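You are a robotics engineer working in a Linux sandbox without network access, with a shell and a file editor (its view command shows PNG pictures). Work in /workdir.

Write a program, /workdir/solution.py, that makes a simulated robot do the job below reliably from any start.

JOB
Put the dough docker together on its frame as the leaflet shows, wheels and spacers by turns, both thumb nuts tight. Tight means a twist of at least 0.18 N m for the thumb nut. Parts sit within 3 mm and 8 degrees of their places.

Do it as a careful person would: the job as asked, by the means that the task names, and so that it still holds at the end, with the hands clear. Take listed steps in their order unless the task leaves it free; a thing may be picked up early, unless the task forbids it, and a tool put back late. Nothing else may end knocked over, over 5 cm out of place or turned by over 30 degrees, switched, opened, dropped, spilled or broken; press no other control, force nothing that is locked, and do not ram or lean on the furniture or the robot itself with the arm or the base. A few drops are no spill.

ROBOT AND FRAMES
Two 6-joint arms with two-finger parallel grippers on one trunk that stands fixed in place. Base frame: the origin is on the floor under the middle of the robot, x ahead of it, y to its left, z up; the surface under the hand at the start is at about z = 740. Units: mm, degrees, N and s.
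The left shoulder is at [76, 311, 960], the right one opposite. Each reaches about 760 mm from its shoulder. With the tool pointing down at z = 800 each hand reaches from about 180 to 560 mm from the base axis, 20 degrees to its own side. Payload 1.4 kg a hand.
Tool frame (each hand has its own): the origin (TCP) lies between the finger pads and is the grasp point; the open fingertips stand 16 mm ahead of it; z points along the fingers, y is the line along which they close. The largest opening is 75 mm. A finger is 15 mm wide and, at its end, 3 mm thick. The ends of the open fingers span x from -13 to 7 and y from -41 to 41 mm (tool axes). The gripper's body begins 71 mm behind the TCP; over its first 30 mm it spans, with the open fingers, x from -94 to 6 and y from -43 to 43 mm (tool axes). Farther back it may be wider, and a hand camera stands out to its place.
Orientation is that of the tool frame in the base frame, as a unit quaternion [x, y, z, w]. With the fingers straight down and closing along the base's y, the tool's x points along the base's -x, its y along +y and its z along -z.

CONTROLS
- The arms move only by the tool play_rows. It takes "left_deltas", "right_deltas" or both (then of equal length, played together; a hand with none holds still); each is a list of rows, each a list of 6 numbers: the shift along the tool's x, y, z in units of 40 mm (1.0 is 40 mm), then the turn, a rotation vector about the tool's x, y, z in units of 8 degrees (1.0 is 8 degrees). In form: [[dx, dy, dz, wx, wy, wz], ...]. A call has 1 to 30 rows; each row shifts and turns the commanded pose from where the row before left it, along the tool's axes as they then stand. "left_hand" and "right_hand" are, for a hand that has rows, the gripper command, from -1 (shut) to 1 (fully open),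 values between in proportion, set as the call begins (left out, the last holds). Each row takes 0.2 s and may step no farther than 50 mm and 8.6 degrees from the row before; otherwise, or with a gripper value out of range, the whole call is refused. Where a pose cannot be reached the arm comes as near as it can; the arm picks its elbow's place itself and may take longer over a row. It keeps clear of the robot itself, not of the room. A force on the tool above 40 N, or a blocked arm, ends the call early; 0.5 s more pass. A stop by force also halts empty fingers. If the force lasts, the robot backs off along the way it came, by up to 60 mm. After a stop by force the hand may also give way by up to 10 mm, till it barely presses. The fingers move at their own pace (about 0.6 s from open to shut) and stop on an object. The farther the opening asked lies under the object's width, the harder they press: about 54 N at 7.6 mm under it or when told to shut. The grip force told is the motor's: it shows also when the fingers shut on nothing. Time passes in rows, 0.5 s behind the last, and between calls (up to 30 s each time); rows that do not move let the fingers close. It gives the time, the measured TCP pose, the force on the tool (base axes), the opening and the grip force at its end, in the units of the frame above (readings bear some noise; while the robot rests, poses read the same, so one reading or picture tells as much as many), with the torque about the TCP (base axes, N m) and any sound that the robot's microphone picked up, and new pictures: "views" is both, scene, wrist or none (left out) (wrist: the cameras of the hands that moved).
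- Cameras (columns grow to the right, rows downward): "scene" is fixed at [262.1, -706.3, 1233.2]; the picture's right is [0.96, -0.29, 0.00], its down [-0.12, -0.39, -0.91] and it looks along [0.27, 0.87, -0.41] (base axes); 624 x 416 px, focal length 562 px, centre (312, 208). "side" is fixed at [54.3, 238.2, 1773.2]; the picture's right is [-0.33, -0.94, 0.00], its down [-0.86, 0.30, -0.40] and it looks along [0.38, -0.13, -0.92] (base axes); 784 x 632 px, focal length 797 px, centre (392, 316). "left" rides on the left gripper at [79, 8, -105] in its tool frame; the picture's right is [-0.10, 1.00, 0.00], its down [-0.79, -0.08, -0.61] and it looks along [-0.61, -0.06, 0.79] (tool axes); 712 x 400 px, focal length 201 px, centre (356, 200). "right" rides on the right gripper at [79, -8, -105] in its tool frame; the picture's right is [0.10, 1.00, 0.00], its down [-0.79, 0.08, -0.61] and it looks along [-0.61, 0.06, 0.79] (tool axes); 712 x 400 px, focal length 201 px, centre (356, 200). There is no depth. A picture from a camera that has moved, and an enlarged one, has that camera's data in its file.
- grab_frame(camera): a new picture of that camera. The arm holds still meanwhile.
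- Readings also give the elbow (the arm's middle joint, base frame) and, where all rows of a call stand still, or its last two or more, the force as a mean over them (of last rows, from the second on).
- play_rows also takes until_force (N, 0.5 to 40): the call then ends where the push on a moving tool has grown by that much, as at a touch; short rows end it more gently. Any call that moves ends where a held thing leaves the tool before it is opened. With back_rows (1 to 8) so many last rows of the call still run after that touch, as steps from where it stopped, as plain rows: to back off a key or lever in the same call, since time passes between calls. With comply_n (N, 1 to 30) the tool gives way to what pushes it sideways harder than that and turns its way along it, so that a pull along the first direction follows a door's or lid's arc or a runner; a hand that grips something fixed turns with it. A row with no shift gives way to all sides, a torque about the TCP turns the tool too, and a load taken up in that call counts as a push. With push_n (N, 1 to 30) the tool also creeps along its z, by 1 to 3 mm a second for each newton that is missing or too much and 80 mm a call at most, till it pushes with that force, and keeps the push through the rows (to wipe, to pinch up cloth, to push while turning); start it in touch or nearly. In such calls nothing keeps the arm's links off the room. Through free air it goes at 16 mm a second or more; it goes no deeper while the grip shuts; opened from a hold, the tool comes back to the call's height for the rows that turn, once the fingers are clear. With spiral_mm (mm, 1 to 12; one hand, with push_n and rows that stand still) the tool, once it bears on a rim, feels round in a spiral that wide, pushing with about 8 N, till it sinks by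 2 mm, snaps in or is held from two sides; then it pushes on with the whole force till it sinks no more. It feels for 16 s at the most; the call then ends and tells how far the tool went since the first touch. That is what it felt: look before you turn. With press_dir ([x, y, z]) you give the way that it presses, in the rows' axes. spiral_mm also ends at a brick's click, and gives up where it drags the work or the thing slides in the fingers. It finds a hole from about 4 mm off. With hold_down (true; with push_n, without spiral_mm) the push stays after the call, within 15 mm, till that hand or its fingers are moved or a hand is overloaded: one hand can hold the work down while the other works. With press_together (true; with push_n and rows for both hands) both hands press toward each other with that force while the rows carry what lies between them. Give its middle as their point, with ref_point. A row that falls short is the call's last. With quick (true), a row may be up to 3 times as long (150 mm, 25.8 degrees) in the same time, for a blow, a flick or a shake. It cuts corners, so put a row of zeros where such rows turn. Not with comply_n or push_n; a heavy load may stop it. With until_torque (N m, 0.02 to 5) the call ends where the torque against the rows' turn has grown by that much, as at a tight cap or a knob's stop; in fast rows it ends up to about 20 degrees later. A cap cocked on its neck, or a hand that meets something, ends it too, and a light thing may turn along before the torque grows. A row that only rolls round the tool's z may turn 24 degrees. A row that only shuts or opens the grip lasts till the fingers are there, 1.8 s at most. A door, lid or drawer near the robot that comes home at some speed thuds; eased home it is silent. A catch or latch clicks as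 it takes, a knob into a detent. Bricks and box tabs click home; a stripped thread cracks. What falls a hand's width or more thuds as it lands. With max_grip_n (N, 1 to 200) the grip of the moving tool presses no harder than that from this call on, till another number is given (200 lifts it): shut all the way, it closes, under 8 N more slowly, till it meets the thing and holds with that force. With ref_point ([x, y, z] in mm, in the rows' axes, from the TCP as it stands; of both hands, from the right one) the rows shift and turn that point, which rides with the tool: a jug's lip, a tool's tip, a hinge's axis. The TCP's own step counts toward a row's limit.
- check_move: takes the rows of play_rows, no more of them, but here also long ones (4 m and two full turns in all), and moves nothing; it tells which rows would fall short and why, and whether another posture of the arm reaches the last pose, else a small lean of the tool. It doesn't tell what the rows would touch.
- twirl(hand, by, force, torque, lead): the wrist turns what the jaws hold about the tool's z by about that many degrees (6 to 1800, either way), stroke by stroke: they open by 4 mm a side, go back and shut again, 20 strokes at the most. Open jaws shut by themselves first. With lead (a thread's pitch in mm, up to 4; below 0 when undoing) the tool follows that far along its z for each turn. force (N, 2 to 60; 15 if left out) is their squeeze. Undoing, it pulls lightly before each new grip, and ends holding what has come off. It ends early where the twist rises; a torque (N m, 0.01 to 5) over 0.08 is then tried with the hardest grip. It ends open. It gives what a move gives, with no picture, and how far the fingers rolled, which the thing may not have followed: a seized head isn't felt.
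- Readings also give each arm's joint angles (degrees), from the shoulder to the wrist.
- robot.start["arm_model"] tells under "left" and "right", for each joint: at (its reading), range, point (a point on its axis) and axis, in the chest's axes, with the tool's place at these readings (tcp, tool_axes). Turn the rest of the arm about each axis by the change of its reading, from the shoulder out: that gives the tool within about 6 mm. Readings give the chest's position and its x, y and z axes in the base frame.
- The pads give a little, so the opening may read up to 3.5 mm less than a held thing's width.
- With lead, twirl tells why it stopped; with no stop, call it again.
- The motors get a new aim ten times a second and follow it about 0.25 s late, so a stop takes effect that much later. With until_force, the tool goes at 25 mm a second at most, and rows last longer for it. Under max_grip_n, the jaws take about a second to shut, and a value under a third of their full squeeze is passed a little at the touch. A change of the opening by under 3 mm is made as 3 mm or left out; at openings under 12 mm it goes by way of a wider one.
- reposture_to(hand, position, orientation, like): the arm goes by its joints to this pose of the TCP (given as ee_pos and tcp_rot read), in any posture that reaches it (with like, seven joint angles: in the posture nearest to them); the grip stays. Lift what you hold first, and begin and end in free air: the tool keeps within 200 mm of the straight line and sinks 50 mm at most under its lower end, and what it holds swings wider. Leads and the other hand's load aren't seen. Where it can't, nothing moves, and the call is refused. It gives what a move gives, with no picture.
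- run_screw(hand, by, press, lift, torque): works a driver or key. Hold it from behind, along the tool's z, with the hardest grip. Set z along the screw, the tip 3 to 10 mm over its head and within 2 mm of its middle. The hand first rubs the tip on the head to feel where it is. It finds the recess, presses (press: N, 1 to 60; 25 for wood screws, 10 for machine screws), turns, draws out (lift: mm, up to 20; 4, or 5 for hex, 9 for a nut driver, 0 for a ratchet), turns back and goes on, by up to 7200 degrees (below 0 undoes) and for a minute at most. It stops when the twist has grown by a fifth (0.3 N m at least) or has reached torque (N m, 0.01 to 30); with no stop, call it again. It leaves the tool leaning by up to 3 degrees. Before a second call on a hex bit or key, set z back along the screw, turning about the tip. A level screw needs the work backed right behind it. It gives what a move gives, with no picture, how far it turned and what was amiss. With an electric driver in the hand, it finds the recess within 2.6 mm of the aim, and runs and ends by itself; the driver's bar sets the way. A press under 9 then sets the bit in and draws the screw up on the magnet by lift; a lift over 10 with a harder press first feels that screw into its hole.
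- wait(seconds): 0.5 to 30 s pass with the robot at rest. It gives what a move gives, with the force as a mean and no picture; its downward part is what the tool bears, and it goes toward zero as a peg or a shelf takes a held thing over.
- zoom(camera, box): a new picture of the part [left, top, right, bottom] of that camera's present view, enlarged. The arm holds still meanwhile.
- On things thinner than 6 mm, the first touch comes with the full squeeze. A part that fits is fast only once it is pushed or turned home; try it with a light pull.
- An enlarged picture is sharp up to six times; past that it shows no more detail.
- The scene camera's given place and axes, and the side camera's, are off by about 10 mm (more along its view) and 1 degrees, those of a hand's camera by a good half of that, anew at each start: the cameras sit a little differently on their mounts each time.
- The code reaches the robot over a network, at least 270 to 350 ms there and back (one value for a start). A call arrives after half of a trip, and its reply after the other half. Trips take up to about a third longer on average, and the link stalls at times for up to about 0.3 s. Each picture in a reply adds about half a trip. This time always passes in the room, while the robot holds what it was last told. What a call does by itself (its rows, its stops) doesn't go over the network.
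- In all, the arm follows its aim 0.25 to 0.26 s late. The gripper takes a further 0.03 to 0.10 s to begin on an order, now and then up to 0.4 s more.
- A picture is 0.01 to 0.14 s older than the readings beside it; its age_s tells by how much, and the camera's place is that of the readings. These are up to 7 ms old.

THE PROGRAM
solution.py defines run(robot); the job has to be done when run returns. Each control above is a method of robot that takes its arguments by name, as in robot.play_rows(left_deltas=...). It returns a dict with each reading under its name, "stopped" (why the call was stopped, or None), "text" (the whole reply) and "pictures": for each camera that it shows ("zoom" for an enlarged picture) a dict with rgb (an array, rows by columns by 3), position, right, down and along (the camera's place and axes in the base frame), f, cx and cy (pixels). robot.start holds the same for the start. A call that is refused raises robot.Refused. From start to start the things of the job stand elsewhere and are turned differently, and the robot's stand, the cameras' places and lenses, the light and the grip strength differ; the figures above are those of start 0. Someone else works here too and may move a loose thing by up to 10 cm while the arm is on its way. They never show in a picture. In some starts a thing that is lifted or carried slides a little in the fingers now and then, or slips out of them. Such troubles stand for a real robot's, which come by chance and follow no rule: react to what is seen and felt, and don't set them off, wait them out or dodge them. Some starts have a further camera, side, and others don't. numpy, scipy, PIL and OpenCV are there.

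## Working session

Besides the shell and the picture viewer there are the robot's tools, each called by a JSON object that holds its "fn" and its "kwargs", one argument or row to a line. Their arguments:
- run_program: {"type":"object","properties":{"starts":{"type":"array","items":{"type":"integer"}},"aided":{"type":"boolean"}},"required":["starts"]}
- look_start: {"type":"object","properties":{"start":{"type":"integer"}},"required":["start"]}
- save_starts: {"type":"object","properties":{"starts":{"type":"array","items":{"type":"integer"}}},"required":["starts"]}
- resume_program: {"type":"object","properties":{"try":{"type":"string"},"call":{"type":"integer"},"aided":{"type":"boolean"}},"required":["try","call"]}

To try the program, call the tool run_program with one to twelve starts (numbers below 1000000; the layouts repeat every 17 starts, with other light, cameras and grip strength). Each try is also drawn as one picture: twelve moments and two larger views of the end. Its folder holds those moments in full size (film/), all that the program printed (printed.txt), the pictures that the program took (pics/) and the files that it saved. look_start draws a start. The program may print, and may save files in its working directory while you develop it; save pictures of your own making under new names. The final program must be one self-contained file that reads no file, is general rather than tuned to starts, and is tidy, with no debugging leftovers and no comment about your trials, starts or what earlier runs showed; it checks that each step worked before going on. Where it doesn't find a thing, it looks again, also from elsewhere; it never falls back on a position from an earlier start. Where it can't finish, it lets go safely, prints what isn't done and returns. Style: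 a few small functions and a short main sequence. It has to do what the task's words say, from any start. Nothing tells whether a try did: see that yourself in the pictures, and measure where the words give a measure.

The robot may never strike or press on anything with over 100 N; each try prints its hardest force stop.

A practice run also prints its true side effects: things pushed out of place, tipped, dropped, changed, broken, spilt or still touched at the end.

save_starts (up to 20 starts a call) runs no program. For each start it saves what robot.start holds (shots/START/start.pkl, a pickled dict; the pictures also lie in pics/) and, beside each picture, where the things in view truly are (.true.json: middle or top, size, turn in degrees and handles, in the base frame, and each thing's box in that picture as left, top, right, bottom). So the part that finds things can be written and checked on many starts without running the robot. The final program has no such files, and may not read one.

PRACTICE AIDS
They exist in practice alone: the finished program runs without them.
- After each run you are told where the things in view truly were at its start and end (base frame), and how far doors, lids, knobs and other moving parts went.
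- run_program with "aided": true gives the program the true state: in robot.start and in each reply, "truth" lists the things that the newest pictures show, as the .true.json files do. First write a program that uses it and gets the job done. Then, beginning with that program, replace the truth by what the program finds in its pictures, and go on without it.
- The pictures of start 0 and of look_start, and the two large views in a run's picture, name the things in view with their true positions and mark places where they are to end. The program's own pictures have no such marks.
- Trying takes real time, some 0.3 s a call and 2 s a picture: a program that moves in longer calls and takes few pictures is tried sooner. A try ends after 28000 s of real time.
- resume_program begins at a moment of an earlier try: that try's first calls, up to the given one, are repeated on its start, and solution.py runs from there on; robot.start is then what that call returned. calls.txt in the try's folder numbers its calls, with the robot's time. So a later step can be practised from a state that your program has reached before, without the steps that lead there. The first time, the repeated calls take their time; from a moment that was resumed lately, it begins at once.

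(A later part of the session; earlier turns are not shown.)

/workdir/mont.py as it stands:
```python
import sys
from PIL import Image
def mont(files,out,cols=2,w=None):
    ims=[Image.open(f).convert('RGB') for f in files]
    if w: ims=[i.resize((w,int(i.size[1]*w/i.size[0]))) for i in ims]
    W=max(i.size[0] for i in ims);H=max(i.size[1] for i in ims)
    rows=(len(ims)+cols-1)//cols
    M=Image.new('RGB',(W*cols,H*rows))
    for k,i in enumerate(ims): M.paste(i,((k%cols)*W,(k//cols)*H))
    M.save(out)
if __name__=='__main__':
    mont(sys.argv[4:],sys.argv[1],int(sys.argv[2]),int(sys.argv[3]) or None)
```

{"fn": "run_program", "kwargs": {
  "starts": [17,18,21,27,28,30,32,33,22,31,24,19],
  "aided": true
}}

```text
start 17: the program ran to its end; ended at 1643 s after 1029 calls; force stops 0; side effects: none; picture: runs/028_start17/film.png
truly, at the start (base frame, mm): spiked wheel middle [292.0, -45.0, 746.0], turned -132.0 degrees; spacer ring middle [390.0, 77.0, 746.0], turned 87.0 degrees; spiked wheel middle [594.0, -71.0, 746.0], turned 95.0 degrees; spacer ring middle [390.0, 405.0, 746.0], turned -1.0 degrees; spiked wheel middle [419.0, -145.0, 746.0], turned -114.0 degrees; spacer ring middle [580.0, 465.0, 746.0], turned -176.0 degrees; spiked wheel middle [590.0, -178.0, 746.0], turned 177.0 degrees; docker handle middle [624.0, 320.0, 761.0], turned 126.0 degrees; side plate middle [487.0, 370.0, 761.0], turned -90.0 degrees; thumb nut middle [340.0, 148.0, 747.0], turned -34.0 degrees; thumb nut middle [501.0, 156.0, 753.0], turned 176.0 degrees; dough docker frame middle [507.0, 40.0, 810.0], turned -90.0 degrees; mozzarella slice middle [460.0, -298.0, 754.0], turned -30.0 degrees; parts board middle [537.0, 320.0, 762.0],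 turned -90.0 degrees; mozzarella slice middle [457.0, -362.0, 754.0], turned 30.0 degrees; black olive middle [526.0, -298.0, 757.0], turned 7.0 degrees
truly, at the end (base frame, mm): spiked wheel middle [508.0, 65.0, 768.0], turned -79.0 degrees; spacer ring middle [508.0, 65.0, 804.0], turned 40.0 degrees; spiked wheel middle [508.0, 65.0, 840.0], turned 95.0 degrees; spacer ring middle [508.0, 65.0, 828.0], turned 18.0 degrees; spiked wheel middle [508.0, 65.0, 792.0], turned -115.0 degrees; spacer ring middle [508.0, 65.0, 780.0], turned 137.0 degrees; spiked wheel middle [508.0, 65.0, 816.0], turned -169.0 degrees; docker handle middle [505.0, -41.0, 804.0], turned -91.0 degrees; side plate middle [507.0, 40.0, 851.0], turned 87.0 degrees; thumb nut middle [506.0, 14.0, 861.0], turned 123.0 degrees; thumb nut middle [508.0, 66.0, 860.0], turned 176.0 degrees; mozzarella slice middle [457.0, -362.0, 754.0], turned 30.0 degrees; mozzarella slice middle [460.0, -298.0, 754.0], turned -30.0 degrees; mushroom cap middle [523.0, -362.0, 756.0], turned 67.0 degrees; black olive middle [526.0, -298.0, 757.0], turned 7.0 degrees; parts board middle [537.0, 320.0, 762.0], turned -90.0 degrees

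start 18: the program ran to its end; ended at 1660 s after 993 calls; force stops 0; side effects: none; picture: runs/028_start18/film.png
truly, at the start (base frame, mm): spiked wheel middle [381.0, -155.0, 746.0], turned 104.0 degrees; spacer ring middle [433.0, -5.0, 746.0], turned 70.0 degrees; spiked wheel middle [629.0, -4.0, 746.0], turned 73.0 degrees; spacer ring middle [304.0, -47.0, 746.0], turned 149.0 degrees; spiked wheel middle [477.0, -257.0, 746.0], turned 18.0 degrees; spacer ring middle [624.0, 259.0, 746.0], turned 94.0 degrees; spiked wheel middle [563.0, -255.0, 746.0], turned 71.0 degrees; docker handle middle [526.0, 334.0, 763.0], turned -111.0 degrees; side plate middle [391.0, 314.0, 761.0], turned -102.0 degrees; thumb nut middle [320.0, 237.0, 752.0], turned -128.0 degrees; thumb nut middle [434.0, 254.0, 757.0], turned 144.0 degrees; parts board middle [430.0, 255.0, 762.0], turned -102.0 degrees; dough docker frame middle [507.0, -60.0, 810.0], turned -90.0 degrees; mozzarella slice middle [460.0, -398.0, 754.0], turned -30.0 degrees; black olive middle [526.0, -398.0, 757.0], turned 7.0 degrees; mozzarella slice middle [457.0, -462.0, 754.0], turned 30.0 degrees
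truly, at the end (base frame, mm): spiked wheel middle [507.0, -34.0, 792.0], turned 90.0 degrees; spacer ring middle [507.0, -34.0, 780.0], turned -6.0 degrees; spiked wheel middle [507.0, -34.0, 840.0], turned 69.0 degrees; spacer ring middle [507.0, -34.0, 804.0], turned 58.0 degrees; spiked wheel middle [507.0, -35.0, 816.0], turned 42.0 degrees; spacer ring middle [507.0, -34.0, 828.0], turned 26.0 degrees; spiked wheel middle [507.0, -34.0, 768.0], turned 21.0 degrees; docker handle middle [505.0, -140.0, 804.0], turned -91.0 degrees; side plate middle [507.0, -59.0, 851.0], turned 88.0 degrees; thumb nut middle [508.0, -34.0, 860.0], turned 143.0 degrees; thumb nut middle [507.0, -86.0, 861.0], turned 148.0 degrees; mozzarella slice middle [460.0, -398.0, 754.0], turned -30.0 degrees; parts board middle [430.0, 255.0, 762.0], turned -102.0 degrees; mozzarella slice middle [457.0, -462.0, 754.0], turned 30.0 degrees; black olive middle [526.0, -398.0, 757.0], turned 7.0 degrees; mushroom cap middle [523.0, -462.0, 756.0], turned 67.0 degrees

start 21: the program ran to its end; ended at 2005 s after 1269 calls; force stops 0; side effects: none; picture: runs/028_start21/film.png
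truly, at the start (base frame, mm): spiked wheel middle [428.0, -165.0, 746.0], turned -108.0 degrees; spacer ring middle [391.0, -4.0, 746.0], turned 166.0 degrees; spiked wheel middle [684.0, -203.0, 746.0], turned -2.0 degrees; spacer ring middle [477.0, -61.0, 746.0], turned -40.0 degrees; spiked wheel middle [536.0, -289.0, 746.0], turned 178.0 degrees; spacer ring middle [427.0, -53.0, 746.0], turned 103.0 degrees; spiked wheel middle [686.0, -309.0, 746.0], turned 177.0 degrees; docker handle middle [610.0, 356.0, 758.0], turned 26.0 degrees; side plate middle [512.0, 302.0, 761.0], turned -97.0 degrees; thumb nut middle [450.0, 151.0, 753.0], turned 44.0 degrees; thumb nut middle [518.0, 99.0, 747.0], turned -107.0 degrees; mozzarella slice middle [510.0, -398.0, 754.0], turned -30.0 degrees; dough docker frame middle [557.0, -60.0, 810.0], turned -90.0 degrees; mozzarella slice middle [507.0, -462.0, 754.0], turned 30.0 degrees; black olive middle [576.0, -398.0, 757.0], turned 7.0 degrees; mushroom cap middle [573.0, -462.0, 756.0], turned 67.0 degrees
truly, at the end (base frame, mm): spiked wheel middle [557.0, -33.0, 768.0], turned -108.0 degrees; spacer ring middle [558.0, -33.0, 804.0], turned 131.0 degrees; spiked wheel middle [558.0, -33.0, 816.0], turned 23.0 degrees; spacer ring middle [558.0, -33.0, 780.0], turned -119.0 degrees; spiked wheel middle [558.0, -33.0, 792.0], turned 174.0 degrees; spacer ring middle [558.0, -33.0, 828.0], turned 59.0 degrees; spiked wheel middle [558.0, -33.0, 840.0], turned -155.0 degrees; docker handle middle [556.0, -140.0, 804.0], turned -91.0 degrees; side plate middle [557.0, -59.0, 851.0], turned 88.0 degrees; thumb nut middle [558.0, -33.0, 860.0], turned -173.0 degrees; thumb nut middle [556.0, -85.0, 861.0],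 turned -32.0 degrees; mozzarella slice middle [510.0, -398.0, 754.0], turned -30.0 degrees; mozzarella slice middle [507.0, -462.0, 754.0], turned 30.0 degrees; parts board middle [555.0, 246.0, 762.0], turned -97.0 degrees; black olive middle [576.0, -398.0, 757.0], turned 7.0 degrees; mushroom cap middle [573.0, -462.0, 756.0], turned 67.0 degrees

start 27: the program ran to its end; ended at 544 s after 345 calls; force stops 0; side effects: none; picture: runs/028_start27/film.png
truly, at the start (base frame, mm): spiked wheel middle [373.0, -129.0, 746.0], turned 169.0 degrees; spacer ring middle [289.0, 212.0, 746.0], turned 174.0 degrees; spiked wheel middle [636.0, -103.0, 746.0], turned 80.0 degrees; spacer ring middle [580.0, 347.0, 746.0], turned -32.0 degrees; spiked wheel middle [460.0, -261.0, 746.0], turned 114.0 degrees; spacer ring middle [616.0, 31.0, 746.0], turned -141.0 degrees; spiked wheel middle [574.0, -245.0, 746.0], turned 30.0 degrees; docker handle middle [591.0, 90.0, 760.0], turned 58.0 degrees; side plate middle [528.0, 262.0, 761.0], turned -98.0 degrees; thumb nut middle [355.0, 187.0, 747.0], turned -46.0 degrees; thumb nut middle [542.0, 164.0, 757.0], turned -5.0 degrees; dough docker frame middle [507.0, -60.0, 810.0], turned -90.0 degrees; mozzarella slice middle [460.0, -398.0, 754.0], turned -30.0 degrees; black olive middle [526.0, -398.0, 757.0], turned 7.0 degrees; mozzarella slice middle [457.0, -462.0, 754.0], turned 30.0 degrees; parts board middle [570.0, 205.0, 762.0], turned -98.0 degrees
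truly, at the end (base frame, mm): spiked wheel middle [376.0, -38.0, 746.0], turned 161.0 degrees; spacer ring middle [508.0, -35.0, 804.0], turned 119.0 degrees; spiked wheel middle [507.0, -35.0, 816.0], turned 41.0 degrees; spacer ring middle [508.0, -35.0, 780.0], turned -65.0 degrees; spiked wheel middle [508.0, -35.0, 792.0], turned 134.0 degrees; spacer ring middle [616.0, 31.0, 746.0], turned -141.0 degrees; spiked wheel middle [508.0, -35.0, 768.0], turned -36.0 degrees; docker handle middle [591.0, 90.0, 760.0], turned 58.0 degrees; side plate middle [528.0, 262.0, 761.0], turned -98.0 degrees; thumb nut middle [355.0, 187.0, 747.0], turned -46.0 degrees; thumb nut middle [542.0, 164.0, 757.0], turned -5.0 degrees; mozzarella slice middle [460.0, -398.0, 754.0], turned -30.0 degrees; mozzarella slice middle [457.0, -462.0, 754.0], turned 30.0 degrees; black olive middle [526.0, -398.0, 757.0], turned 7.0 degrees; mushroom cap middle [523.0, -462.0, 756.0], turned 67.0 degrees; prep board middle [557.0, -430.0, 744.0], turned -90.0 degrees
Stopped, because the spacer is not where it should be. Not done: spacer, wheel, handle, side plate, thumb nut, thumb nut

start 28: the program ran to its end; ended at 1225 s after 821 calls; force stops 0; side effects: none; picture: runs/028_start28/film.png
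truly, at the start (base frame, mm): spiked wheel middle [515.0, -138.0, 746.0], turned -106.0 degrees; spacer ring middle [438.0, -23.0, 746.0], turned -55.0 degrees; spiked wheel middle [629.0, -149.0, 746.0], turned -62.0 degrees; spacer ring middle [462.0, 40.0, 746.0], turned -131.0 degrees; spiked wheel middle [374.0, -254.0, 746.0], turned 86.0 degrees; spacer ring middle [704.0, 179.0, 746.0], turned 107.0 degrees; spiked wheel middle [566.0, -246.0, 746.0], turned 171.0 degrees; docker handle middle [570.0, 364.0, 760.0], turned -100.0 degrees; side plate middle [503.0, 302.0, 761.0], turned -89.0 degrees; thumb nut middle [388.0, -8.0, 747.0], turned -22.0 degrees; thumb nut middle [507.0, 177.0, 757.0], turned 61.0 degrees; dough docker frame middle [557.0, -10.0, 810.0], turned -90.0 degrees; mozzarella slice middle [510.0, -348.0, 754.0], turned -30.0 degrees; mozzarella slice middle [507.0, -412.0, 754.0], turned 30.0 degrees; black olive middle [576.0, -348.0, 757.0], turned 7.0 degrees; parts board middle [554.0, 253.0, 762.0], turned -89.0 degrees
truly, at the end (base frame, mm): spiked wheel middle [558.0, 16.0, 768.0], turned -108.0 degrees; spacer ring middle [558.0, 15.0, 780.0], turned -34.0 degrees; spiked wheel middle [557.0, 15.0, 816.0], turned -60.0 degrees; spacer ring middle [557.0, 15.0, 804.0], turned -161.0 degrees; spiked wheel middle [558.0, 15.0, 840.0], turned 148.0 degrees; spacer ring middle [557.0, 15.0, 828.0], turned 67.0 degrees; spiked wheel middle [557.0, 16.0, 792.0], turned 174.0 degrees; docker handle middle [557.0, -91.0, 803.0], turned -90.0 degrees; side plate middle [653.0, -102.0, 742.0], turned 109.0 degrees; thumb nut middle [388.0, -8.0, 747.0], turned -22.0 degrees; thumb nut middle [507.0, 177.0, 757.0], turned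 61.0 degrees; mozzarella slice middle [510.0, -348.0, 754.0], turned -30.0 degrees; mozzarella slice middle [507.0, -412.0, 754.0], turned 30.0 degrees; parts board middle [554.0, 253.0, 762.0], turned -89.0 degrees; black olive middle [576.0, -348.0, 757.0], turned 7.0 degrees; mushroom cap middle [573.0, -412.0, 756.0], turned 67.0 degrees
Stopped, because no side plate was found where a hand can take it. Not done: side plate, thumb nut, thumb nut

start 30: the program ran to its end; ended at 1631 s after 1018 calls; force stops 0; side effects: none; picture: runs/028_start30/film.png
truly, at the start (base frame, mm): spiked wheel middle [402.0, -178.0, 746.0], turned -32.0 degrees; spacer ring middle [523.0, 383.0, 746.0], turned -99.0 degrees; spiked wheel middle [605.0, -85.0, 746.0], turned -175.0 degrees; spacer ring middle [435.0, -28.0, 746.0], turned 176.0 degrees; spiked wheel middle [530.0, -294.0, 746.0], turned 91.0 degrees; spacer ring middle [634.0, 28.0, 746.0], turned -44.0 degrees; spiked wheel middle [568.0, -199.0, 746.0], turned 14.0 degrees; docker handle middle [647.0, 93.0, 755.0], turned 57.0 degrees; side plate middle [479.0, 274.0, 761.0], turned -89.0 degrees; thumb nut middle [413.0, 67.0, 747.0], turned -131.0 degrees; thumb nut middle [535.0, 146.0, 757.0], turned -92.0 degrees; mozzarella slice middle [460.0, -398.0, 754.0], turned -30.0 degrees; dough docker frame middle [507.0, -60.0, 810.0], turned -90.0 degrees; black olive middle [526.0, -398.0, 757.0], turned 7.0 degrees; mozzarella slice middle [457.0, -462.0, 754.0], turned 30.0 degrees; mushroom cap middle [523.0, -462.0, 756.0], turned 67.0 degrees
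truly, at the end (base frame, mm): spiked wheel middle [507.0, -34.0, 816.0], turned 1.0 degrees; spacer ring middle [507.0, -34.0, 804.0], turned -179.0 degrees; spiked wheel middle [507.0, -34.0, 840.0], turned 160.0 degrees; spacer ring middle [508.0, -34.0, 780.0], turned 111.0 degrees; spiked wheel middle [508.0, -34.0, 768.0], turned 95.0 degrees; spacer ring middle [507.0, -34.0, 828.0], turned -49.0 degrees; spiked wheel middle [507.0, -34.0, 792.0], turned -13.0 degrees; docker handle middle [505.0, -140.0, 804.0], turned -91.0 degrees; side plate middle [507.0, -59.0, 851.0], turned -92.0 degrees; thumb nut middle [506.0, -86.0, 861.0], turned -31.0 degrees; thumb nut middle [508.0, -34.0, 860.0], turned -24.0 degrees; mozzarella slice middle [460.0, -398.0, 754.0], turned -30.0 degrees; mozzarella slice middle [457.0, -462.0, 754.0], turned 30.0 degrees; black olive middle [526.0, -398.0, 757.0], turned 7.0 degrees; mushroom cap middle [523.0, -462.0, 756.0], turned 67.0 degrees; parts board middle [530.0, 225.0, 762.0], turned -89.0 degrees

start 32: the program ran to its end; ended at 793 s after 460 calls; force stops 0; side effects: none; picture: runs/028_start32/film.png
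truly, at the start (base frame, mm): spiked wheel middle [450.0, -183.0, 746.0], turned 123.0 degrees; spacer ring middle [636.0, -74.0, 746.0], turned -141.0 degrees; spiked wheel middle [636.0, -181.0, 746.0], turned -110.0 degrees; spacer ring middle [522.0, 72.0, 746.0], turned -177.0 degrees; spiked wheel middle [456.0, -270.0, 746.0], turned 107.0 degrees; spacer ring middle [555.0, -200.0, 746.0], turned -178.0 degrees; spiked wheel middle [580.0, -264.0, 746.0], turned 3.0 degrees; docker handle middle [634.0, -46.0, 760.0], turned -85.0 degrees; side plate middle [364.0, 307.0, 761.0], turned -93.0 degrees; thumb nut middle [441.0, 115.0, 747.0], turned -179.0 degrees; thumb nut middle [389.0, 71.0, 747.0], turned -52.0 degrees; mozzarella slice middle [457.0, -462.0, 754.0], turned 30.0 degrees; parts board middle [411.0, 254.0, 762.0], turned -93.0 degrees; mozzarella slice middle [460.0, -398.0, 754.0], turned -30.0 degrees; dough docker frame middle [507.0, -60.0, 810.0], turned -90.0 degrees; mushroom cap middle [523.0, -462.0, 756.0], turned 67.0 degrees
truly, at the end (base frame, mm): spiked wheel middle [507.0, -34.0, 792.0], turned 138.0 degrees; spacer ring middle [636.0, -74.0, 746.0], turned -141.0 degrees; spiked wheel middle [636.0, -181.0, 746.0], turned -110.0 degrees; spacer ring middle [507.0, -34.0, 780.0], turned 172.0 degrees; spiked wheel middle [508.0, -34.0, 816.0], turned 149.0 degrees; spacer ring middle [508.0, -34.0, 804.0], turned -161.0 degrees; spiked wheel middle [507.0, -34.0, 768.0], turned -8.0 degrees; docker handle middle [634.0, -46.0, 760.0], turned -85.0 degrees; side plate middle [364.0, 307.0, 761.0], turned -93.0 degrees; thumb nut middle [441.0, 115.0, 747.0], turned -179.0 degrees; thumb nut middle [389.0, 71.0,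 747.0], turned -52.0 degrees; parts board middle [411.0, 254.0, 762.0], turned -93.0 degrees; mozzarella slice middle [460.0, -398.0, 754.0], turned -30.0 degrees; mozzarella slice middle [457.0, -462.0, 754.0], turned 30.0 degrees; black olive middle [526.0, -398.0, 757.0], turned 7.0 degrees; mushroom cap middle [523.0, -462.0, 756.0], turned 67.0 degrees
Stopped, because no spacer was found where a hand can take it. Not done: spacer, wheel, handle, side plate, thumb nut, thumb nut

start 33: the program ran to its end; ended at 1801 s after 1041 calls; force stops 0; side effects: none; picture: runs/028_start33/film.png
truly, at the start (base frame, mm): spiked wheel middle [385.0, -140.0, 746.0], turned 175.0 degrees; spacer ring middle [586.0, -8.0, 746.0], turned -153.0 degrees; spiked wheel middle [624.0, -135.0, 746.0], turned -34.0 degrees; spacer ring middle [590.0, 181.0, 746.0], turned 129.0 degrees; spiked wheel middle [332.0, -243.0, 746.0], turned 19.0 degrees; spacer ring middle [608.0, 328.0, 746.0], turned -133.0 degrees; spiked wheel middle [528.0, -229.0, 746.0], turned 151.0 degrees; docker handle middle [602.0, 28.0, 751.0], turned 95.0 degrees; side plate middle [391.0, 230.0, 761.0], turned -88.0 degrees; thumb nut middle [363.0, -68.0, 747.0], turned -152.0 degrees; thumb nut middle [507.0, 40.0, 749.0], turned -176.0 degrees; dough docker frame middle [507.0, -60.0, 810.0], turned -90.0 degrees; parts board middle [443.0, 181.0, 762.0], turned -88.0 degrees; mozzarella slice middle [460.0, -398.0, 754.0], turned -30.0 degrees; black olive middle [526.0, -398.0, 757.0], turned 7.0 degrees; mozzarella slice middle [457.0, -462.0, 754.0], turned 30.0 degrees
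truly, at the end (base frame, mm): spiked wheel middle [508.0, -33.0, 768.0], turned 167.0 degrees; spacer ring middle [508.0, -33.0, 828.0], turned -130.0 degrees; spiked wheel middle [508.0, -33.0, 840.0], turned -22.0 degrees; spacer ring middle [508.0, -33.0, 780.0], turned 106.0 degrees; spiked wheel middle [508.0, -33.0, 816.0], turned 76.0 degrees; spacer ring middle [508.0, -33.0, 804.0], turned -171.0 degrees; spiked wheel middle [508.0, -33.0, 792.0], turned 101.0 degrees; docker handle middle [505.0, -140.0, 804.0], turned -91.0 degrees; side plate middle [507.0, -58.0, 851.0], turned -92.0 degrees; thumb nut middle [507.0, -85.0, 861.0], turned -26.0 degrees; thumb nut middle [508.0, -33.0, 860.0], turned -121.0 degrees; mozzarella slice middle [460.0, -398.0, 754.0], turned -30.0 degrees; mozzarella slice middle [457.0, -462.0, 754.0], turned 30.0 degrees; parts board middle [443.0, 181.0, 762.0], turned -88.0 degrees; black olive middle [526.0, -398.0, 757.0], turned 7.0 degrees; mushroom cap middle [523.0, -462.0, 756.0], turned 67.0 degrees

start 22: the program ran to its end; ended at 1710 s after 1035 calls; force stops 0; side effects: none; picture: runs/028_start22/film.png
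truly, at the start (base frame, mm): spiked wheel middle [361.0, -49.0, 746.0], turned 100.0 degrees; spacer ring middle [506.0, -227.0, 746.0], turned -54.0 degrees; spiked wheel middle [573.0, -205.0, 746.0], turned 100.0 degrees; spacer ring middle [357.0, 136.0, 746.0], turned -63.0 degrees; spiked wheel middle [321.0, -226.0, 746.0], turned 145.0 degrees; spacer ring middle [657.0, -149.0, 746.0], turned 22.0 degrees; spiked wheel middle [659.0, -295.0, 746.0], turned 96.0 degrees; docker handle middle [463.0, 178.0, 761.0], turned 140.0 degrees; side plate middle [508.0, 317.0, 761.0], turned -99.0 degrees; thumb nut middle [599.0, 27.0, 747.0], turned -73.0 degrees; thumb nut middle [541.0, 87.0, 747.0], turned -148.0 degrees; dough docker frame middle [507.0, -60.0, 810.0], turned -90.0 degrees; mozzarella slice middle [460.0, -398.0, 754.0], turned -30.0 degrees; black olive middle [526.0, -398.0, 757.0], turned 7.0 degrees; parts board middle [550.0, 260.0, 762.0], turned -99.0 degrees; mozzarella slice middle [457.0, -462.0, 754.0], turned 30.0 degrees
truly, at the end (base frame, mm): spiked wheel middle [508.0, -33.0, 768.0], turned 68.0 degrees; spacer ring middle [508.0, -33.0, 804.0], turned -4.0 degrees; spiked wheel middle [508.0, -33.0, 792.0], turned 68.0 degrees; spacer ring middle [508.0, -33.0, 780.0], turned -106.0 degrees; spiked wheel middle [508.0, -33.0, 840.0], turned 97.0 degrees; spacer ring middle [508.0, -33.0, 828.0], turned 38.0 degrees; spiked wheel middle [508.0, -33.0, 816.0], turned 80.0 degrees; docker handle middle [505.0, -139.0, 804.0], turned -91.0 degrees; side plate middle [507.0, -59.0, 851.0], turned 88.0 degrees; thumb nut middle [508.0, -33.0, 860.0], turned -16.0 degrees; thumb nut middle [507.0, -85.0, 861.0], turned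 -80.0 degrees; mozzarella slice middle [460.0, -398.0, 754.0], turned -30.0 degrees; mozzarella slice middle [457.0, -462.0, 754.0], turned 30.0 degrees; black olive middle [526.0, -398.0, 757.0], turned 7.0 degrees; mushroom cap middle [523.0, -462.0, 756.0], turned 67.0 degrees; parts board middle [550.0, 260.0, 762.0], turned -99.0 degrees

start 31: the program ran to its end; ended at 1662 s after 1031 calls; force stops 0; side effects: none; picture: runs/028_start31/film.png
truly, at the start (base frame, mm): spiked wheel middle [472.0, -190.0, 746.0], turned 58.0 degrees; spacer ring middle [424.0, 12.0, 746.0], turned 45.0 degrees; spiked wheel middle [621.0, -124.0, 746.0], turned 121.0 degrees; spacer ring middle [342.0, 114.0, 746.0], turned -157.0 degrees; spiked wheel middle [418.0, -282.0, 746.0], turned -90.0 degrees; spacer ring middle [593.0, -210.0, 746.0], turned -81.0 degrees; spiked wheel middle [589.0, -289.0, 746.0], turned 159.0 degrees; docker handle middle [447.0, -1.0, 751.0], turned -95.0 degrees; side plate middle [524.0, 290.0, 761.0], turned -93.0 degrees; thumb nut middle [323.0, 274.0, 747.0], turned 120.0 degrees; thumb nut middle [572.0, 253.0, 757.0], turned 55.0 degrees; dough docker frame middle [507.0, -60.0, 810.0], turned -90.0 degrees; mozzarella slice middle [457.0, -462.0, 754.0], turned 30.0 degrees; mozzarella slice middle [460.0, -398.0, 754.0], turned -30.0 degrees; mushroom cap middle [523.0, -462.0, 756.0], turned 67.0 degrees; black olive middle [526.0, -398.0, 757.0], turned 7.0 degrees
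truly, at the end (base frame, mm): spiked wheel middle [508.0, -34.0, 792.0], turned 73.0 degrees; spacer ring middle [508.0, -34.0, 828.0], turned 78.0 degrees; spiked wheel middle [508.0, -34.0, 840.0], turned 129.0 degrees; spacer ring middle [508.0, -34.0, 780.0], turned 134.0 degrees; spiked wheel middle [508.0, -34.0, 816.0], turned -25.0 degrees; spacer ring middle [508.0, -34.0, 804.0], turned -78.0 degrees; spiked wheel middle [508.0, -33.0, 768.0], turned 130.0 degrees; docker handle middle [506.0, -140.0, 804.0], turned -91.0 degrees; side plate middle [507.0, -59.0, 851.0], turned 88.0 degrees; thumb nut middle [508.0, -33.0, 860.0], turned 94.0 degrees; thumb nut middle [507.0, -85.0, 861.0], turned 96.0 degrees; mozzarella slice middle [460.0, -398.0, 754.0], turned -30.0 degrees; mozzarella slice middle [457.0, -462.0, 754.0], turned 30.0 degrees; black olive middle [526.0, -398.0, 757.0], turned 7.0 degrees; mushroom cap middle [523.0, -462.0, 756.0], turned 67.0 degrees; prep board middle [557.0, -430.0, 744.0], turned -90.0 degrees

start 24: the program ran to its end; ended at 1615 s after 1007 calls; force stops 0; side effects: none; picture: runs/028_start24/film.png
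truly, at the start (base frame, mm): spiked wheel middle [367.0, -127.0, 746.0], turned -43.0 degrees; spacer ring middle [509.0, 102.0, 746.0], turned 147.0 degrees; spiked wheel middle [609.0, -175.0, 746.0], turned 36.0 degrees; spacer ring middle [406.0, 17.0, 746.0], turned 134.0 degrees; spiked wheel middle [349.0, -296.0, 746.0], turned 124.0 degrees; spacer ring middle [354.0, 138.0, 746.0], turned -153.0 degrees; spiked wheel middle [450.0, -247.0, 746.0], turned 158.0 degrees; docker handle middle [570.0, 326.0, 761.0], turned 14.0 degrees; side plate middle [430.0, 325.0, 761.0], turned -90.0 degrees; thumb nut middle [414.0, 66.0, 747.0], turned 50.0 degrees; thumb nut middle [616.0, -62.0, 747.0], turned -125.0 degrees; dough docker frame middle [507.0, -60.0, 810.0], turned -90.0 degrees; mozzarella slice middle [460.0, -398.0, 754.0], turned -30.0 degrees; black olive middle [526.0, -398.0, 757.0], turned 7.0 degrees; mozzarella slice middle [457.0, -462.0, 754.0], turned 30.0 degrees; parts board middle [481.0, 276.0, 762.0], turned -90.0 degrees
truly, at the end (base frame, mm): spiked wheel middle [507.0, -35.0, 768.0], turned -44.0 degrees; spacer ring middle [508.0, -34.0, 804.0], turned 154.0 degrees; spiked wheel middle [508.0, -34.0, 840.0], turned 62.0 degrees; spacer ring middle [508.0, -34.0, 828.0], turned 98.0 degrees; spiked wheel middle [508.0, -34.0, 816.0], turned -174.0 degrees; spacer ring middle [507.0, -34.0, 780.0], turned 146.0 degrees; spiked wheel middle [508.0, -34.0, 792.0], turned 180.0 degrees; docker handle middle [505.0, -141.0, 803.0], turned -91.0 degrees; side plate middle [401.0, -7.0, 742.0], turned 65.0 degrees; thumb nut middle [506.0, -86.0, 861.0], turned 23.0 degrees; thumb nut middle [508.0, -34.0, 861.0], turned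 -167.0 degrees; mozzarella slice middle [460.0, -398.0, 754.0], turned -30.0 degrees; mozzarella slice middle [457.0, -462.0, 754.0], turned 30.0 degrees; parts board middle [481.0, 276.0, 762.0], turned -90.0 degrees; black olive middle [526.0, -398.0, 757.0], turned 7.0 degrees; mushroom cap middle [523.0, -462.0, 756.0], turned 67.0 degrees

start 19: the program ran to its end; ended at 1608 s after 1000 calls; force stops 0; side effects: none; picture: runs/028_start19/film.png
truly, at the start (base frame, mm): spiked wheel middle [378.0, -121.0, 746.0], turned 34.0 degrees; spacer ring middle [513.0, -270.0, 746.0], turned -109.0 degrees; spiked wheel middle [636.0, -166.0, 746.0], turned 154.0 degrees; spacer ring middle [604.0, 17.0, 746.0], turned 113.0 degrees; spiked wheel middle [432.0, -298.0, 746.0], turned -140.0 degrees; spacer ring middle [400.0, -190.0, 746.0], turned -151.0 degrees; spiked wheel middle [597.0, -309.0, 746.0], turned -87.0 degrees; docker handle middle [382.0, 111.0, 751.0], turned 93.0 degrees; side plate middle [511.0, 289.0, 761.0], turned -95.0 degrees; thumb nut middle [348.0, 297.0, 747.0], turned -174.0 degrees; thumb nut middle [557.0, 214.0, 757.0], turned -159.0 degrees; dough docker frame middle [507.0, -60.0, 810.0], turned -90.0 degrees; mozzarella slice middle [460.0, -398.0, 754.0], turned -30.0 degrees; black olive middle [526.0, -398.0, 757.0], turned 7.0 degrees; parts board middle [556.0, 235.0, 762.0], turned -95.0 degrees; mozzarella slice middle [457.0, -462.0, 754.0], turned 30.0 degrees
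truly, at the end (base frame, mm): spiked wheel middle [508.0, -33.0, 768.0], turned 23.0 degrees; spacer ring middle [507.0, -33.0, 780.0], turned -78.0 degrees; spiked wheel middle [508.0, -33.0, 840.0], turned 162.0 degrees; spacer ring middle [508.0, -33.0, 828.0], turned 113.0 degrees; spiked wheel middle [508.0, -33.0, 816.0], turned -103.0 degrees; spacer ring middle [508.0, -33.0, 804.0], turned 149.0 degrees; spiked wheel middle [508.0, -33.0, 792.0], turned -114.0 degrees; docker handle middle [505.0, -139.0, 804.0], turned -91.0 degrees; side plate middle [507.0, -58.0, 851.0], turned 89.0 degrees; thumb nut middle [507.0, -33.0, 860.0], turned 142.0 degrees; thumb nut middle [507.0, -85.0, 861.0], turned -87.0 degrees; mozzarella slice middle [460.0, -398.0, 754.0], turned -30.0 degrees; mozzarella slice middle [457.0, -462.0, 754.0], turned 30.0 degrees; black olive middle [526.0, -398.0, 757.0], turned 7.0 degrees; mushroom cap middle [523.0, -462.0, 756.0], turned 67.0 degrees; prep board middle [557.0, -430.0, 744.0], turned -90.0 degrees
```

```bash
cd /workdir; cat > ev.sh <<'EOF'
#!/bin/bash
for d in runs/$1; do echo -n "$(basename $d): "; grep -E "SEATED|CAUGHT|TROUBLE|TIGHT|STOPPED|^END" $d/log.txt | sed -E 's/ t [0-9.]*$//; s/SEATED (.).*/\1/; s/TROUBLE/!/; s/stopped in row.*hand\): //; s/; the commanded.*//; s/where it should be/seen/; s/was found where a hand can take it/found/' | uniq -c | awk '{n=$1;$1="";printf "%s%s;",$0,(n>1?" x" n:"")}' | cut -c1-900; echo; done
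EOF
chmod +x ev.sh; ./ev.sh '028_*'
```

```text
028_start17:  w; s; w; s; w; s; w; STOPPED play_rows the held thing left the tool; ! the handle is not to be seen in its place; h; s; t; TIGHT 21 13.17 14.16 firm 4; t; TIGHT 22 14.34 14.55 firm 8; TIGHT 0 14.13 14.12 firm 3; END 1643.20 158.63;

028_start18:  w; s; w; s; w; s; w; h; s; t; TIGHT 21 13.64 13.90 firm 4; t; TIGHT 21 13.55 13.74 firm 8; TIGHT 0 13.42 13.50 firm 2; END 1659.80 158.55;

028_start19:  w; s; w; s; w; s; w; h; s; t; TIGHT 21 13.26 13.09 firm 5; t; TIGHT 22 13.79 13.57 firm 8; TIGHT 0 13.27 12.88 firm 6; END 1608.20 86.00;

028_start21:  w; s; w; s; ! a wheel is no longer where it was; w; s; w; ! the fingers missed the handle; h; ! the side plate would not go on its stud; ! the side plate lies badly in the fingers; STOPPED play_rows the held thing left the tool; ! the right arm was stopped: the held thing left the tool; s; t; TIGHT 21 13.14 12.33 firm 4; t; TIGHT 22 13.21 13.44 firm 8; TIGHT 0 14.32 13.66 firm 2; END 2004.80 146.25;

028_start22:  w; s; w; s; w; s; w; h; s; t; TIGHT 22 13.31 12.69 firm 5; t; TIGHT 22 13.81 13.96 firm 8; TIGHT 2 15.25 13.51 firm 8; END 1709.50 94.48;

028_start24:  w; ! a spacer is no longer where it was; s; w; s; w; s; w; h; s; t; TIGHT 19 12.98 12.48 firm 2; t; TIGHT 19 12.67 13.18 firm 1; TIGHT 0 13.57 13.80 firm 3; END 1615.30 149.94;

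028_start27:  ! a wheel is no longer where it was; w; s; w; s; w; ! the spacer is not seen; ! a spacer is no longer where it was; ! the spacer is not seen; ! a spacer is no longer where it was; ! the spacer is not seen x3; END 543.90 78.14;

028_start28:  STOPPED play_rows the held thing left the tool; w; s; w; s; w; s; w; h; ! the side plate is not seen; ! the side plate is not to be seen in its place; ! no side plate found x5; END 1224.80 243.17;

028_start30:  w; s; w; s; w; ! no spacer found; s; w; h; s; t; TIGHT 22 13.76 14.20 firm 3; t; TIGHT 22 14.15 13.98 firm 8; TIGHT 0 14.21 14.37 firm 1; END 1630.50 95.28;

028_start31:  w; s; w; s; w; s; w; h; s; t; TIGHT 21 13.01 12.77 firm 4; STOPPED play_rows the held thing left the tool; ! the left arm was stopped: the held thing left the tool; t; TIGHT 22 13.84 13.78 firm 8; TIGHT 1 14.99 13.48 firm 8; END 1661.60 110.12;

028_start32:  w; s; w; s; w; ! a spacer is no longer where it was; ! no spacer found x6; END 793.10 92.89;

028_start33:  w; s; w; s; w; s; w; ! the handle lies badly in the fingers; h; s; t; TIGHT 21 13.43 12.92 firm 4; t; TIGHT 22 13.75 13.92 firm 8; TIGHT 0 14.06 14.07 firm 1; END 1800.60 163.48;
```

```bash
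cd /workdir; awk '/^plan si/{p=1} /^plan th/{p=0} p' runs/028_start24/log.txt | cut -c1-230 | head -60
```

```text
plan si@440,330 l c3.7 t47 h86 t 586.80
  identify side plate [440.96 330.36] 1.00 [440.63 330.95 761.2 ]
  neighbour board 0.81 [-3.11  2.63 -1.92]
  approach [-0.33  0.6  -0.69] 1.22 cost 1.19
  measure side plate 0.89 [ 0.79 -2.33  0.18] [-0.13 -0.04 -0.24]
  at hold [ 0.37 -0.14 -0.66]
  width 25.20
  measure side plate 0.89 [0.12 0.62 1.33] [ 0.12  0.39 -0.52]
  descent cost 1.41 gap 1 heading -88.78
  measure side plate 0.72 [5.45 6.43 0.4 ] [-9.06 -1.06 -3.07]
  sight 0.70 [-1.37  1.33  1.1 ] [ 0.07 -0.07 -0.1 ] error [ 4.65  7.01 10.26] miss [-2.49  2.39 -5.9 ] ('true', [-1.0, 2.0, 68.0], 'tilts', 1, 0, 'yaws', 91.0, -90.0)
  sight 0.61 [-1.4   1.17  1.04] [ 0.13 -0.04 -0.14] error [ 4.67  7.18 10.31] miss [-2.49  2.39 -5.9 ] ('true', [-1.0, 1.0, 68.0], 'tilts', 1, 0, 'yaws', 91.0, -90.0)
  measure side plate 0.75 [ 0.46  0.86 -1.41] [-0.32  0.99  9.32]
  sight 0.61 [-0.11  2.37 -0.32] [-0.01  0.08 -0.05] error [-2.01  0.18  6.15] miss [-1.87  0.91  2.62] ('true', [-8.0, -6.0, 66.0], 'tilts', 9, 0, 'yaws', 93.0, -90.0)
  measure side plate 0.93 [ 2.02 -0.38  0.67] [ 0.16  0.95 -1.24]
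  sight 0.76 [-0.15  2.31 -0.31] [-0.24  0.14 -0.12] error [ 2.43 -0.34  7.91] miss [-0.31  0.2   3.54] ('true', [-7.0, -6.0, 68.0], 'tilts', 9, 0, 'yaws', 84.0, -90.0)
  measure side plate 0.77 [-2.57  0.74 -6.98] [  0.82 -19.63  -0.41]
  sight 0.79 [-0.28  1.97 -0.33] [-0.41  0.23 -0.1 ] error [-2.71  0.37 -2.34] miss [-0.04 -0.36  0.68] ('true', [-9.0, -6.0, 65.0], 'tilts', 9, 0, 'yaws', 85.0, -90.0)
  measure side plate 0.81 [3.96 0.26 1.86] [-0.61  9.69  1.1 ]
  sight 0.72 [-1.15  0.19 -0.71] [-0.56  0.25 -0.11] error [4.66 2.4  4.27] miss [-0.76  1.2  -1.71] ('true', [-10.0, -3.0, 67.0], 'tilts', 20, 0, 'yaws', 83.0, -90.0)
  measure side plate 0.79 [-0.35 -0.13  2.27] [-0.09  8.96 -0.81]
  sight 0.73 [ 0.01  2.18 -0.52] [-0.81  0.28 -0.19] error [-0.99 -0.86  6.31] miss [-0.36  1.87  0.48] ('true', [-15.0, -5.0, 69.0], 'tilts', 13, 0, 'yaws', 84.0, -90.0)
  measure side plate 0.76 [-4.68 -5.38  0.43] [ 0.05  1.   -0.54]
  sight 0.73 [-0.01  2.6  -0.01] [-0.88  0.27 -0.24] error [-4.6  -5.35  3.76] miss [-0.57  0.94  0.07] ('true', [-13.0, -4.0, 69.0], 'tilts', 10, 0, 'yaws', 86.0, -90.0)
  measure side plate 0.85 [-0.45 -6.62  0.46] [-0.06 -0.4  -1.35]
  sight 0.73 [ 0.17  2.25 -0.04] [-0.93  0.34 -0.19] error [ 0.75 -5.97  6.42] miss [0.99 0.51 2.36] ('true', [-8.0, 2.0, 72.0], 'tilts', 10, 0, 'yaws', 86.0, -90.0)
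  measure side plate 0.81 [2.88 1.16 0.85] [0.11 1.   0.57]
  sight 0.72 [ 0.21  2.18 -0.04] [-0.82  0.36 -0.2 ] error [2.28 1.95 3.15] miss [-0.66  1.16 -1.11] ('true', [-9.0, 9.0, 68.0], 'tilts', 10, 0, 'yaws', 88.0, -90.0)
  measure side plate 0.76 [-0.25 -0.3  -1.97] [  0.21 -10.     2.25]
  sight 0.70 [-1.06  0.76 -0.26] [-0.83  0.31 -0.3 ] error [0.32 1.67 3.43] miss [-0.63  0.83  1.2 ] ('true', [-10.0, 9.0, 71.0], 'tilts', 10, 0, 'yaws', 88.0, -90.0)
  measure side plate 0.68 [-1.    1.6  -0.01] [-0.01 -0.95 -0.13]
  sight 0.70 [-1.36  0.44 -0.5 ] [-0.8   0.29 -0.36] error [-1.3   1.58  3.78] miss [-0.93  0.47 -0.34] ('true', [-13.0, 9.0, 69.0], 'tilts', 14, 0, 'yaws', 84.0, -90.0)
  measure side plate 0.82 [ 1.95 -0.23  2.91] [0.16 9.34 1.06]
  sight 0.75 [-1.39  0.58 -0.27] [-0.9   0.33 -0.45] error [ 1.62 -0.    5.52] miss [-1.48  1.08 -0.86] ('true', [-13.0, 8.0, 68.0], 'tilts', 14, 0, 'yaws', 84.0, -90.0)
  measure side plate 0.80 [-3.19  0.82  0.32] [ 0.04 -0.06 -0.5 ]
  sight 0.69 [-0.07  2.07 -0.37] [-0.84  0.39 -0.4 ] error [-4.61 -0.77  3.5 ] miss [-0.29  0.51 -0.58] ('true', [-15.0, 8.0, 69.0], 'tilts', 10, 0, 'yaws', 84.0, -90.0)
  measure side plate 0.76 [-2.37 -1.21 -2.82] [  0.12 -10.16  -0.06]
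  sight 0.71 [-0.37  2.29 -0.42] [-0.8   0.42 -0.38] error [-3.93 -3.65  0.93] miss [-1.15 -0.25 -0.94] ('true', [-11.0, 8.0, 68.0], 'tilts', 10, 0, 'yaws', 85.0, -90.0)
  measure side plate 0.77 [-3.21 -5.52  0.22] [-0.03 -0.53  0.02]
  sight 0.71 [-1.46  0.44 -0.29] [-0.81  0.37 -0.43] error [-2.32 -3.73  3.33] miss [-0.89  0.48  0.02] ('true', [-9.0, 14.0, 70.0], 'tilts', 15, 0, 'yaws', 84.0, -90.0)
  measure side plate 0.86 [-0.66 -6.32 -0.  ] [-0.02 -0.35  0.17]
  sight 0.72 [ 0.03  1.93 -0.5 ] [-0.79  0.37 -0.45] error [-1.84 -6.7   1.98] miss [-0.16  1.4  -2.16] ('true', [-8.0, 18.0, 69.0], 'tilts', 16, 0, 'yaws', 84.0, -90.0)
  measure side plate 0.80 [ 0.63 -1.26  0.59] [-0.05 -0.75 -0.28]
  sight 0.76 [ 0.38  2.02 -0.2 ] [-0.8   0.39 -0.45] error [-0.96 -1.34  4.25] miss [-0.77  1.14  0.64] ('true', [-7.0, 25.0, 71.0], 'tilts', 16, 0, 'yaws', 84.0, -90.0)
  measure side plate 0.81 [-1.95  2.21 -0.07] [ 0.24 -0.33  0.24]
  sight 0.75 [ 0.14  2.56 -0.59] [-0.81  0.35 -0.46] error [-1.17  2.36  6.33] miss [-0.09  1.26  2.18] ('true', [-7.0, 27.0, 73.0], 'tilts', 17, 0, 'yaws', 84.0, -90.0)
  measure side plate 0.84 [-0.33 -0.78  0.28] [ 0.   -0.03 -0.3 ]
  sight 0.72 [-1.44  0.22 -0.67] [-0.81  0.33 -0.43] error [2.01 1.2  3.24] miss [ 0.06  0.11 -0.99] ('true', [-4.0, 27.0, 70.0], 'tilts', 18, 0, 'yaws', 84.0, -90.0)
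  measure side plate 0.73 [-0.28  0.19 -0.32] [0.23 0.85 1.  ]
  sight 0.73 [-1.28  0.32 -0.51] [-0.82  0.37 -0.42] error [-0.43  1.25  3.68] miss [-0.97  1.36 -0.53] ('true', [-7.0, 27.0, 70.0], 'tilts', 18, 0, 'yaws', 84.0, -90.0)
  measure side plate 0.81 [ 0.2  -1.68  0.83] [0.12 2.16 0.3 ]
  sight 0.75 [-0.01  1.8  -0.49] [-0.83  0.37 -0.39] error [-0.49 -2.52  5.04] miss [0.14 1.06 0.49] ('true', [-7.0, 26.0, 71.0], 'tilts', 17, 0, 'yaws', 83.0, -90.0)
  measure side plate 0.79 [ 0.48  1.19 -0.1 ] [ 0.05 -1.24  0.12]
  sight 0.73 [-0.01  2.47 -0.38] [-0.83  0.41 -0.42] error [-0.21  0.7   3.89] miss [-1.44  0.6  -0.08] ('true', [-7.0, 28.0, 70.0], 'tilts', 16, 0, 'yaws', 83.0, -90.0)
  peck [ 0.17 -1.13 -5.55]
  lower 13 0 [-0.94 -1.26 -8.97] [ 3.5  -3.38 -8.55] [-0.4, 0.3, 2.6]
  measure side plate 0.88 [0.04 0.39 0.25] [ 0.09 -0.26 -0.06]
  sight 0.81 [-0.94  0.3  -0.49] [-0.73  0.37 -0.41] error [-1.23  1.46 -8.18] miss [-2.11 -0.69 -1.53] ('true', [-10.0, 29.0, 58.0], 'tilts', 17, 0, 'yaws', 83.0, -90.0)
  lower 13 1 [ 0.34 -1.25 -8.24] [ 3.94 -2.64 -8.47] [-0.2, 0.8, 2.0]
  lower 13 2 [-0.37 -2.18 -8.88] [ 2.58 -3.43 -8.69] [-1.3, 1.2, 2.1]
```

```bash
cd /workdir; awk '/^plan si/{p=1} /^plan th/{p=0} p' runs/028_start24/log.txt | cut -c1-200 | tail -14; ls runs/028_start24 | grep -n "side" | head -20; ls runs/028_start24 | grep "side" | tail -3; echo; awk '/^plan si/{p=1} /^plan th/{p=0} p' runs/028_start28/log.txt | grep -v "^view" | cut -c1-200 | head -36
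```

```text
  lower 13 13 [-0.47 -0.43 -8.89] [  2.08  -2.18 -10.16] [-0.4, -0.5, 2.0]
  lower 13 14 [  0.03  -0.21 -10.49] [  0.92  -1.68 -10.46] [-1.4, 0.8, 1.8]
  lower 13 15 [-2.27 -1.12 -9.38] [  0.19  -0.67 -10.6 ] [0.2, 0.0, 0.9]
  lower 13 16 [ -0.05   0.23 -10.34] [  2.1   -0.43 -10.02] [-1.0, 0.8, 1.4]
  lower 13 17 [-0.71  0.32 -9.45] [  0.97  -1.75 -10.18] [-1.3, 0.0, 0.6]
  lower 13 18 [-1.03 -0.92 -9.64] [ 2.08 -2.7  -9.91] [-1.2, 0.6, 1.5]
  measure side plate 0.89 [-0.49  0.49  0.24] [0.08 0.27 0.29]
  sight 0.78 [-0.18  0.74 -0.29] [-0.81 -0.18 -0.49] error [-1.97  0.23 -8.65] miss [-1.11  0.29 -2.13] ('true', [-10.0, 29.0, 58.0], 'tilts', 18, 1, 'yaws', 83.0, -91.0)
  lower 13 19 [-0.25  1.55 -9.43] [  1.02  -0.12 -10.19] [-1.2, 0.7, 1.7]
  sight 0.63 [ 0.57  0.4  -0.91] [-0.8   0.08 -0.5 ] miss [-0.98 -0.09  4.59] ('true', [-106.0, 54.0, -68.0], 'tilts', 180, 0, 'yaws', 65.0, -91.0)
  measure side plate 0.81 [-3.93  1.82 -2.59] [-4.43 -0.46 -0.24]
  found [-3.93  1.84 -0.  ] 21.57 for 19.00 4.45
SEATED side plate t 860.10
CHECKPOINT step8 call 586 time 860.10
39:v017_id_side.jpg
159:v137_id_side.jpg
160:v138_m_side.jpg
161:v139_m_side.jpg
162:v140_m_side.jpg
165:v143_m_side.jpg
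167:v145_m_side.jpg
169:v147_m_side.jpg
171:v149_m_side.jpg
173:v151_m_side.jpg
175:v153_m_side.jpg
177:v155_m_side.jpg
179:v157_m_side.jpg
181:v159_m_side.jpg
183:v161_m_side.jpg
185:v163_m_side.jpg
187:v165_m_side.jpg
189:v167_m_side.jpg
191:v169_m_side.jpg
193:v171_m_side.jpg
v189_m_side.jpg
v191_m_side.jpg
v194_m_side.jpg

plan si@487,304 l c4.4 t47 h-89 t 601.40
  identify side plate [487.73 304.64] 1.00 [485.67 304.79 760.6 ]
  neighbour board 0.89 [-5.27  2.33 -2.28]
  approach [-2.06  0.15 -1.28] 1.03 cost 1.36
  measure side plate 0.98 [-0.31  0.33  0.44] [-0.18 -0.37 -0.14]
  at hold [-0.35  1.08  0.39]
  width 25.20
  measure side plate 0.93 [0.69 0.39 0.09] [ 0.02 -0.2   0.05]
  descent cost 1.28 gap 1 heading -89.06
  measure side plate 0.73 [-1.12 -1.13  5.71] [-0.23 19.69  0.23]
  sight 0.79 [ 1.74 -2.76  2.  ] [-0.97  0.19  0.22] error [-2.3   2.95 16.93] miss [ 0.36  1.19 -4.45] ('true', [-1.0, 4.0, 69.0], 'tilts', 1, 0, 'yaws', -90.0, -91.0)
  sight 0.67 [ 1.69 -2.83  1.88] [-0.88  0.19  0.21] error [-2.35  3.04 17.04] miss [ 0.26  1.19 -4.45] ('true', [-1.0, 4.0, 69.0], 'tilts', 1, 0, 'yaws', -90.0, -91.0)
  measure side plate 0.74 [-3.07 -0.02 -3.66] [ -1.11  -1.59 -22.11]
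  sight 0.43 [ 0.97 -1.64  0.19] [-0.79  0.18  0.22] error [-45.94  19.12 -10.84] miss [ 1.89  0.17 -0.94] ('true', [-48.0, 18.0, 45.0], 'tilts', 19, 0, 'yaws', -90.0, -91.0)
  measure side plate 0.61 [-2.26 -2.63  3.77] [ 0.43  0.7  19.52]
TROUBLE the side plate is not where it should be
plan si@481,305 l c4.2 t48 h68 t 657.00
  identify side plate [481.57 305.37] 0.98 [486.57 302.34 761.3 ]
  neighbour board 0.93 [-1.68 -5.34 -0.8 ]
  approach [ 5.   -3.03 -5.9 ] 27.87 cost 1.24
plan si@486,302 l c4.2 t46 h-89 t 666.90
  identify side plate [486.57 302.34] 1.00 [487.02 303.91 760.69]
  neighbour board 0.52 [-2.51  8.59 -7.41]
  approach [ 0.45  1.56 -2.51] 0.62 cost 1.34
  measure side plate 0.96 [-0.22  1.06  0.36] [-0.14 -0.49 -0.02]
  at hold [-0.33 -1.23 -2.29]
  width 25.20
  measure side plate 0.97 [ 0.66 -1.7  -0.96] [-0.05  0.3  -0.2 ]
  descent cost 1.50 gap 1 heading -88.75
  measure side plate 0.82 [ 6.57 -3.51 -8.29] [-10.28  -0.42  -0.13]
  sight 0.82 [ 1.59 -2.11  1.65] [-1.02  0.26  0.2 ] error [ 2.45 -1.58  6.77] miss [-1.38 -0.67  0.19] ('true', [-3.0, 1.0, 74.0], 'tilts', 0, 0, 'yaws', -90.0, -91.0)
  sight 0.73 [ 1.5  -2.36  1.47] [-0.97  0.3   0.18] error [ 2.53 -1.33  6.95] miss [-1.38 -0.66  0.19] ('true', [-3.0, 1.0, 74.0], 'tilts', 0, 0, 'yaws', -90.0, -91.0)
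  measure side plate 0.94 [ 2.14 -8.48 -0.32] [-0.23  0.9   2.3 ]
  sight 0.63 [ 0.07 -0.83  0.1 ] [-0.87  0.33  0.14] error [ 3.23 -8.04  2.92] miss [ 0.35  1.24 -2.65] ('true', [-4.0, 4.0, 69.0], 'tilts', 11, 0, 'yaws', -89.0, -91.0)
  measure side plate 0.84 [ 3.56 -4.67 -0.16] [0.2  0.52 2.1 ]
  sight 0.66 [ 0.22 -1.32 -0.29] [-0.46  0.43  0.15] error [ 2.76 -3.62  4.17] miss [ 0.14  0.03 -0.22] ('true', [-6.0, 12.0, 70.0], 'tilts', 11, 0, 'yaws', -92.0, -91.0)
```

```bash
cd /workdir; python3 mont.py a.png 3 620 runs/028_start24/v{138,139,140,143,145,147,161,194}_m_side.jpg runs/028_start24/v142*.jpg
```

```text
(no output)
```

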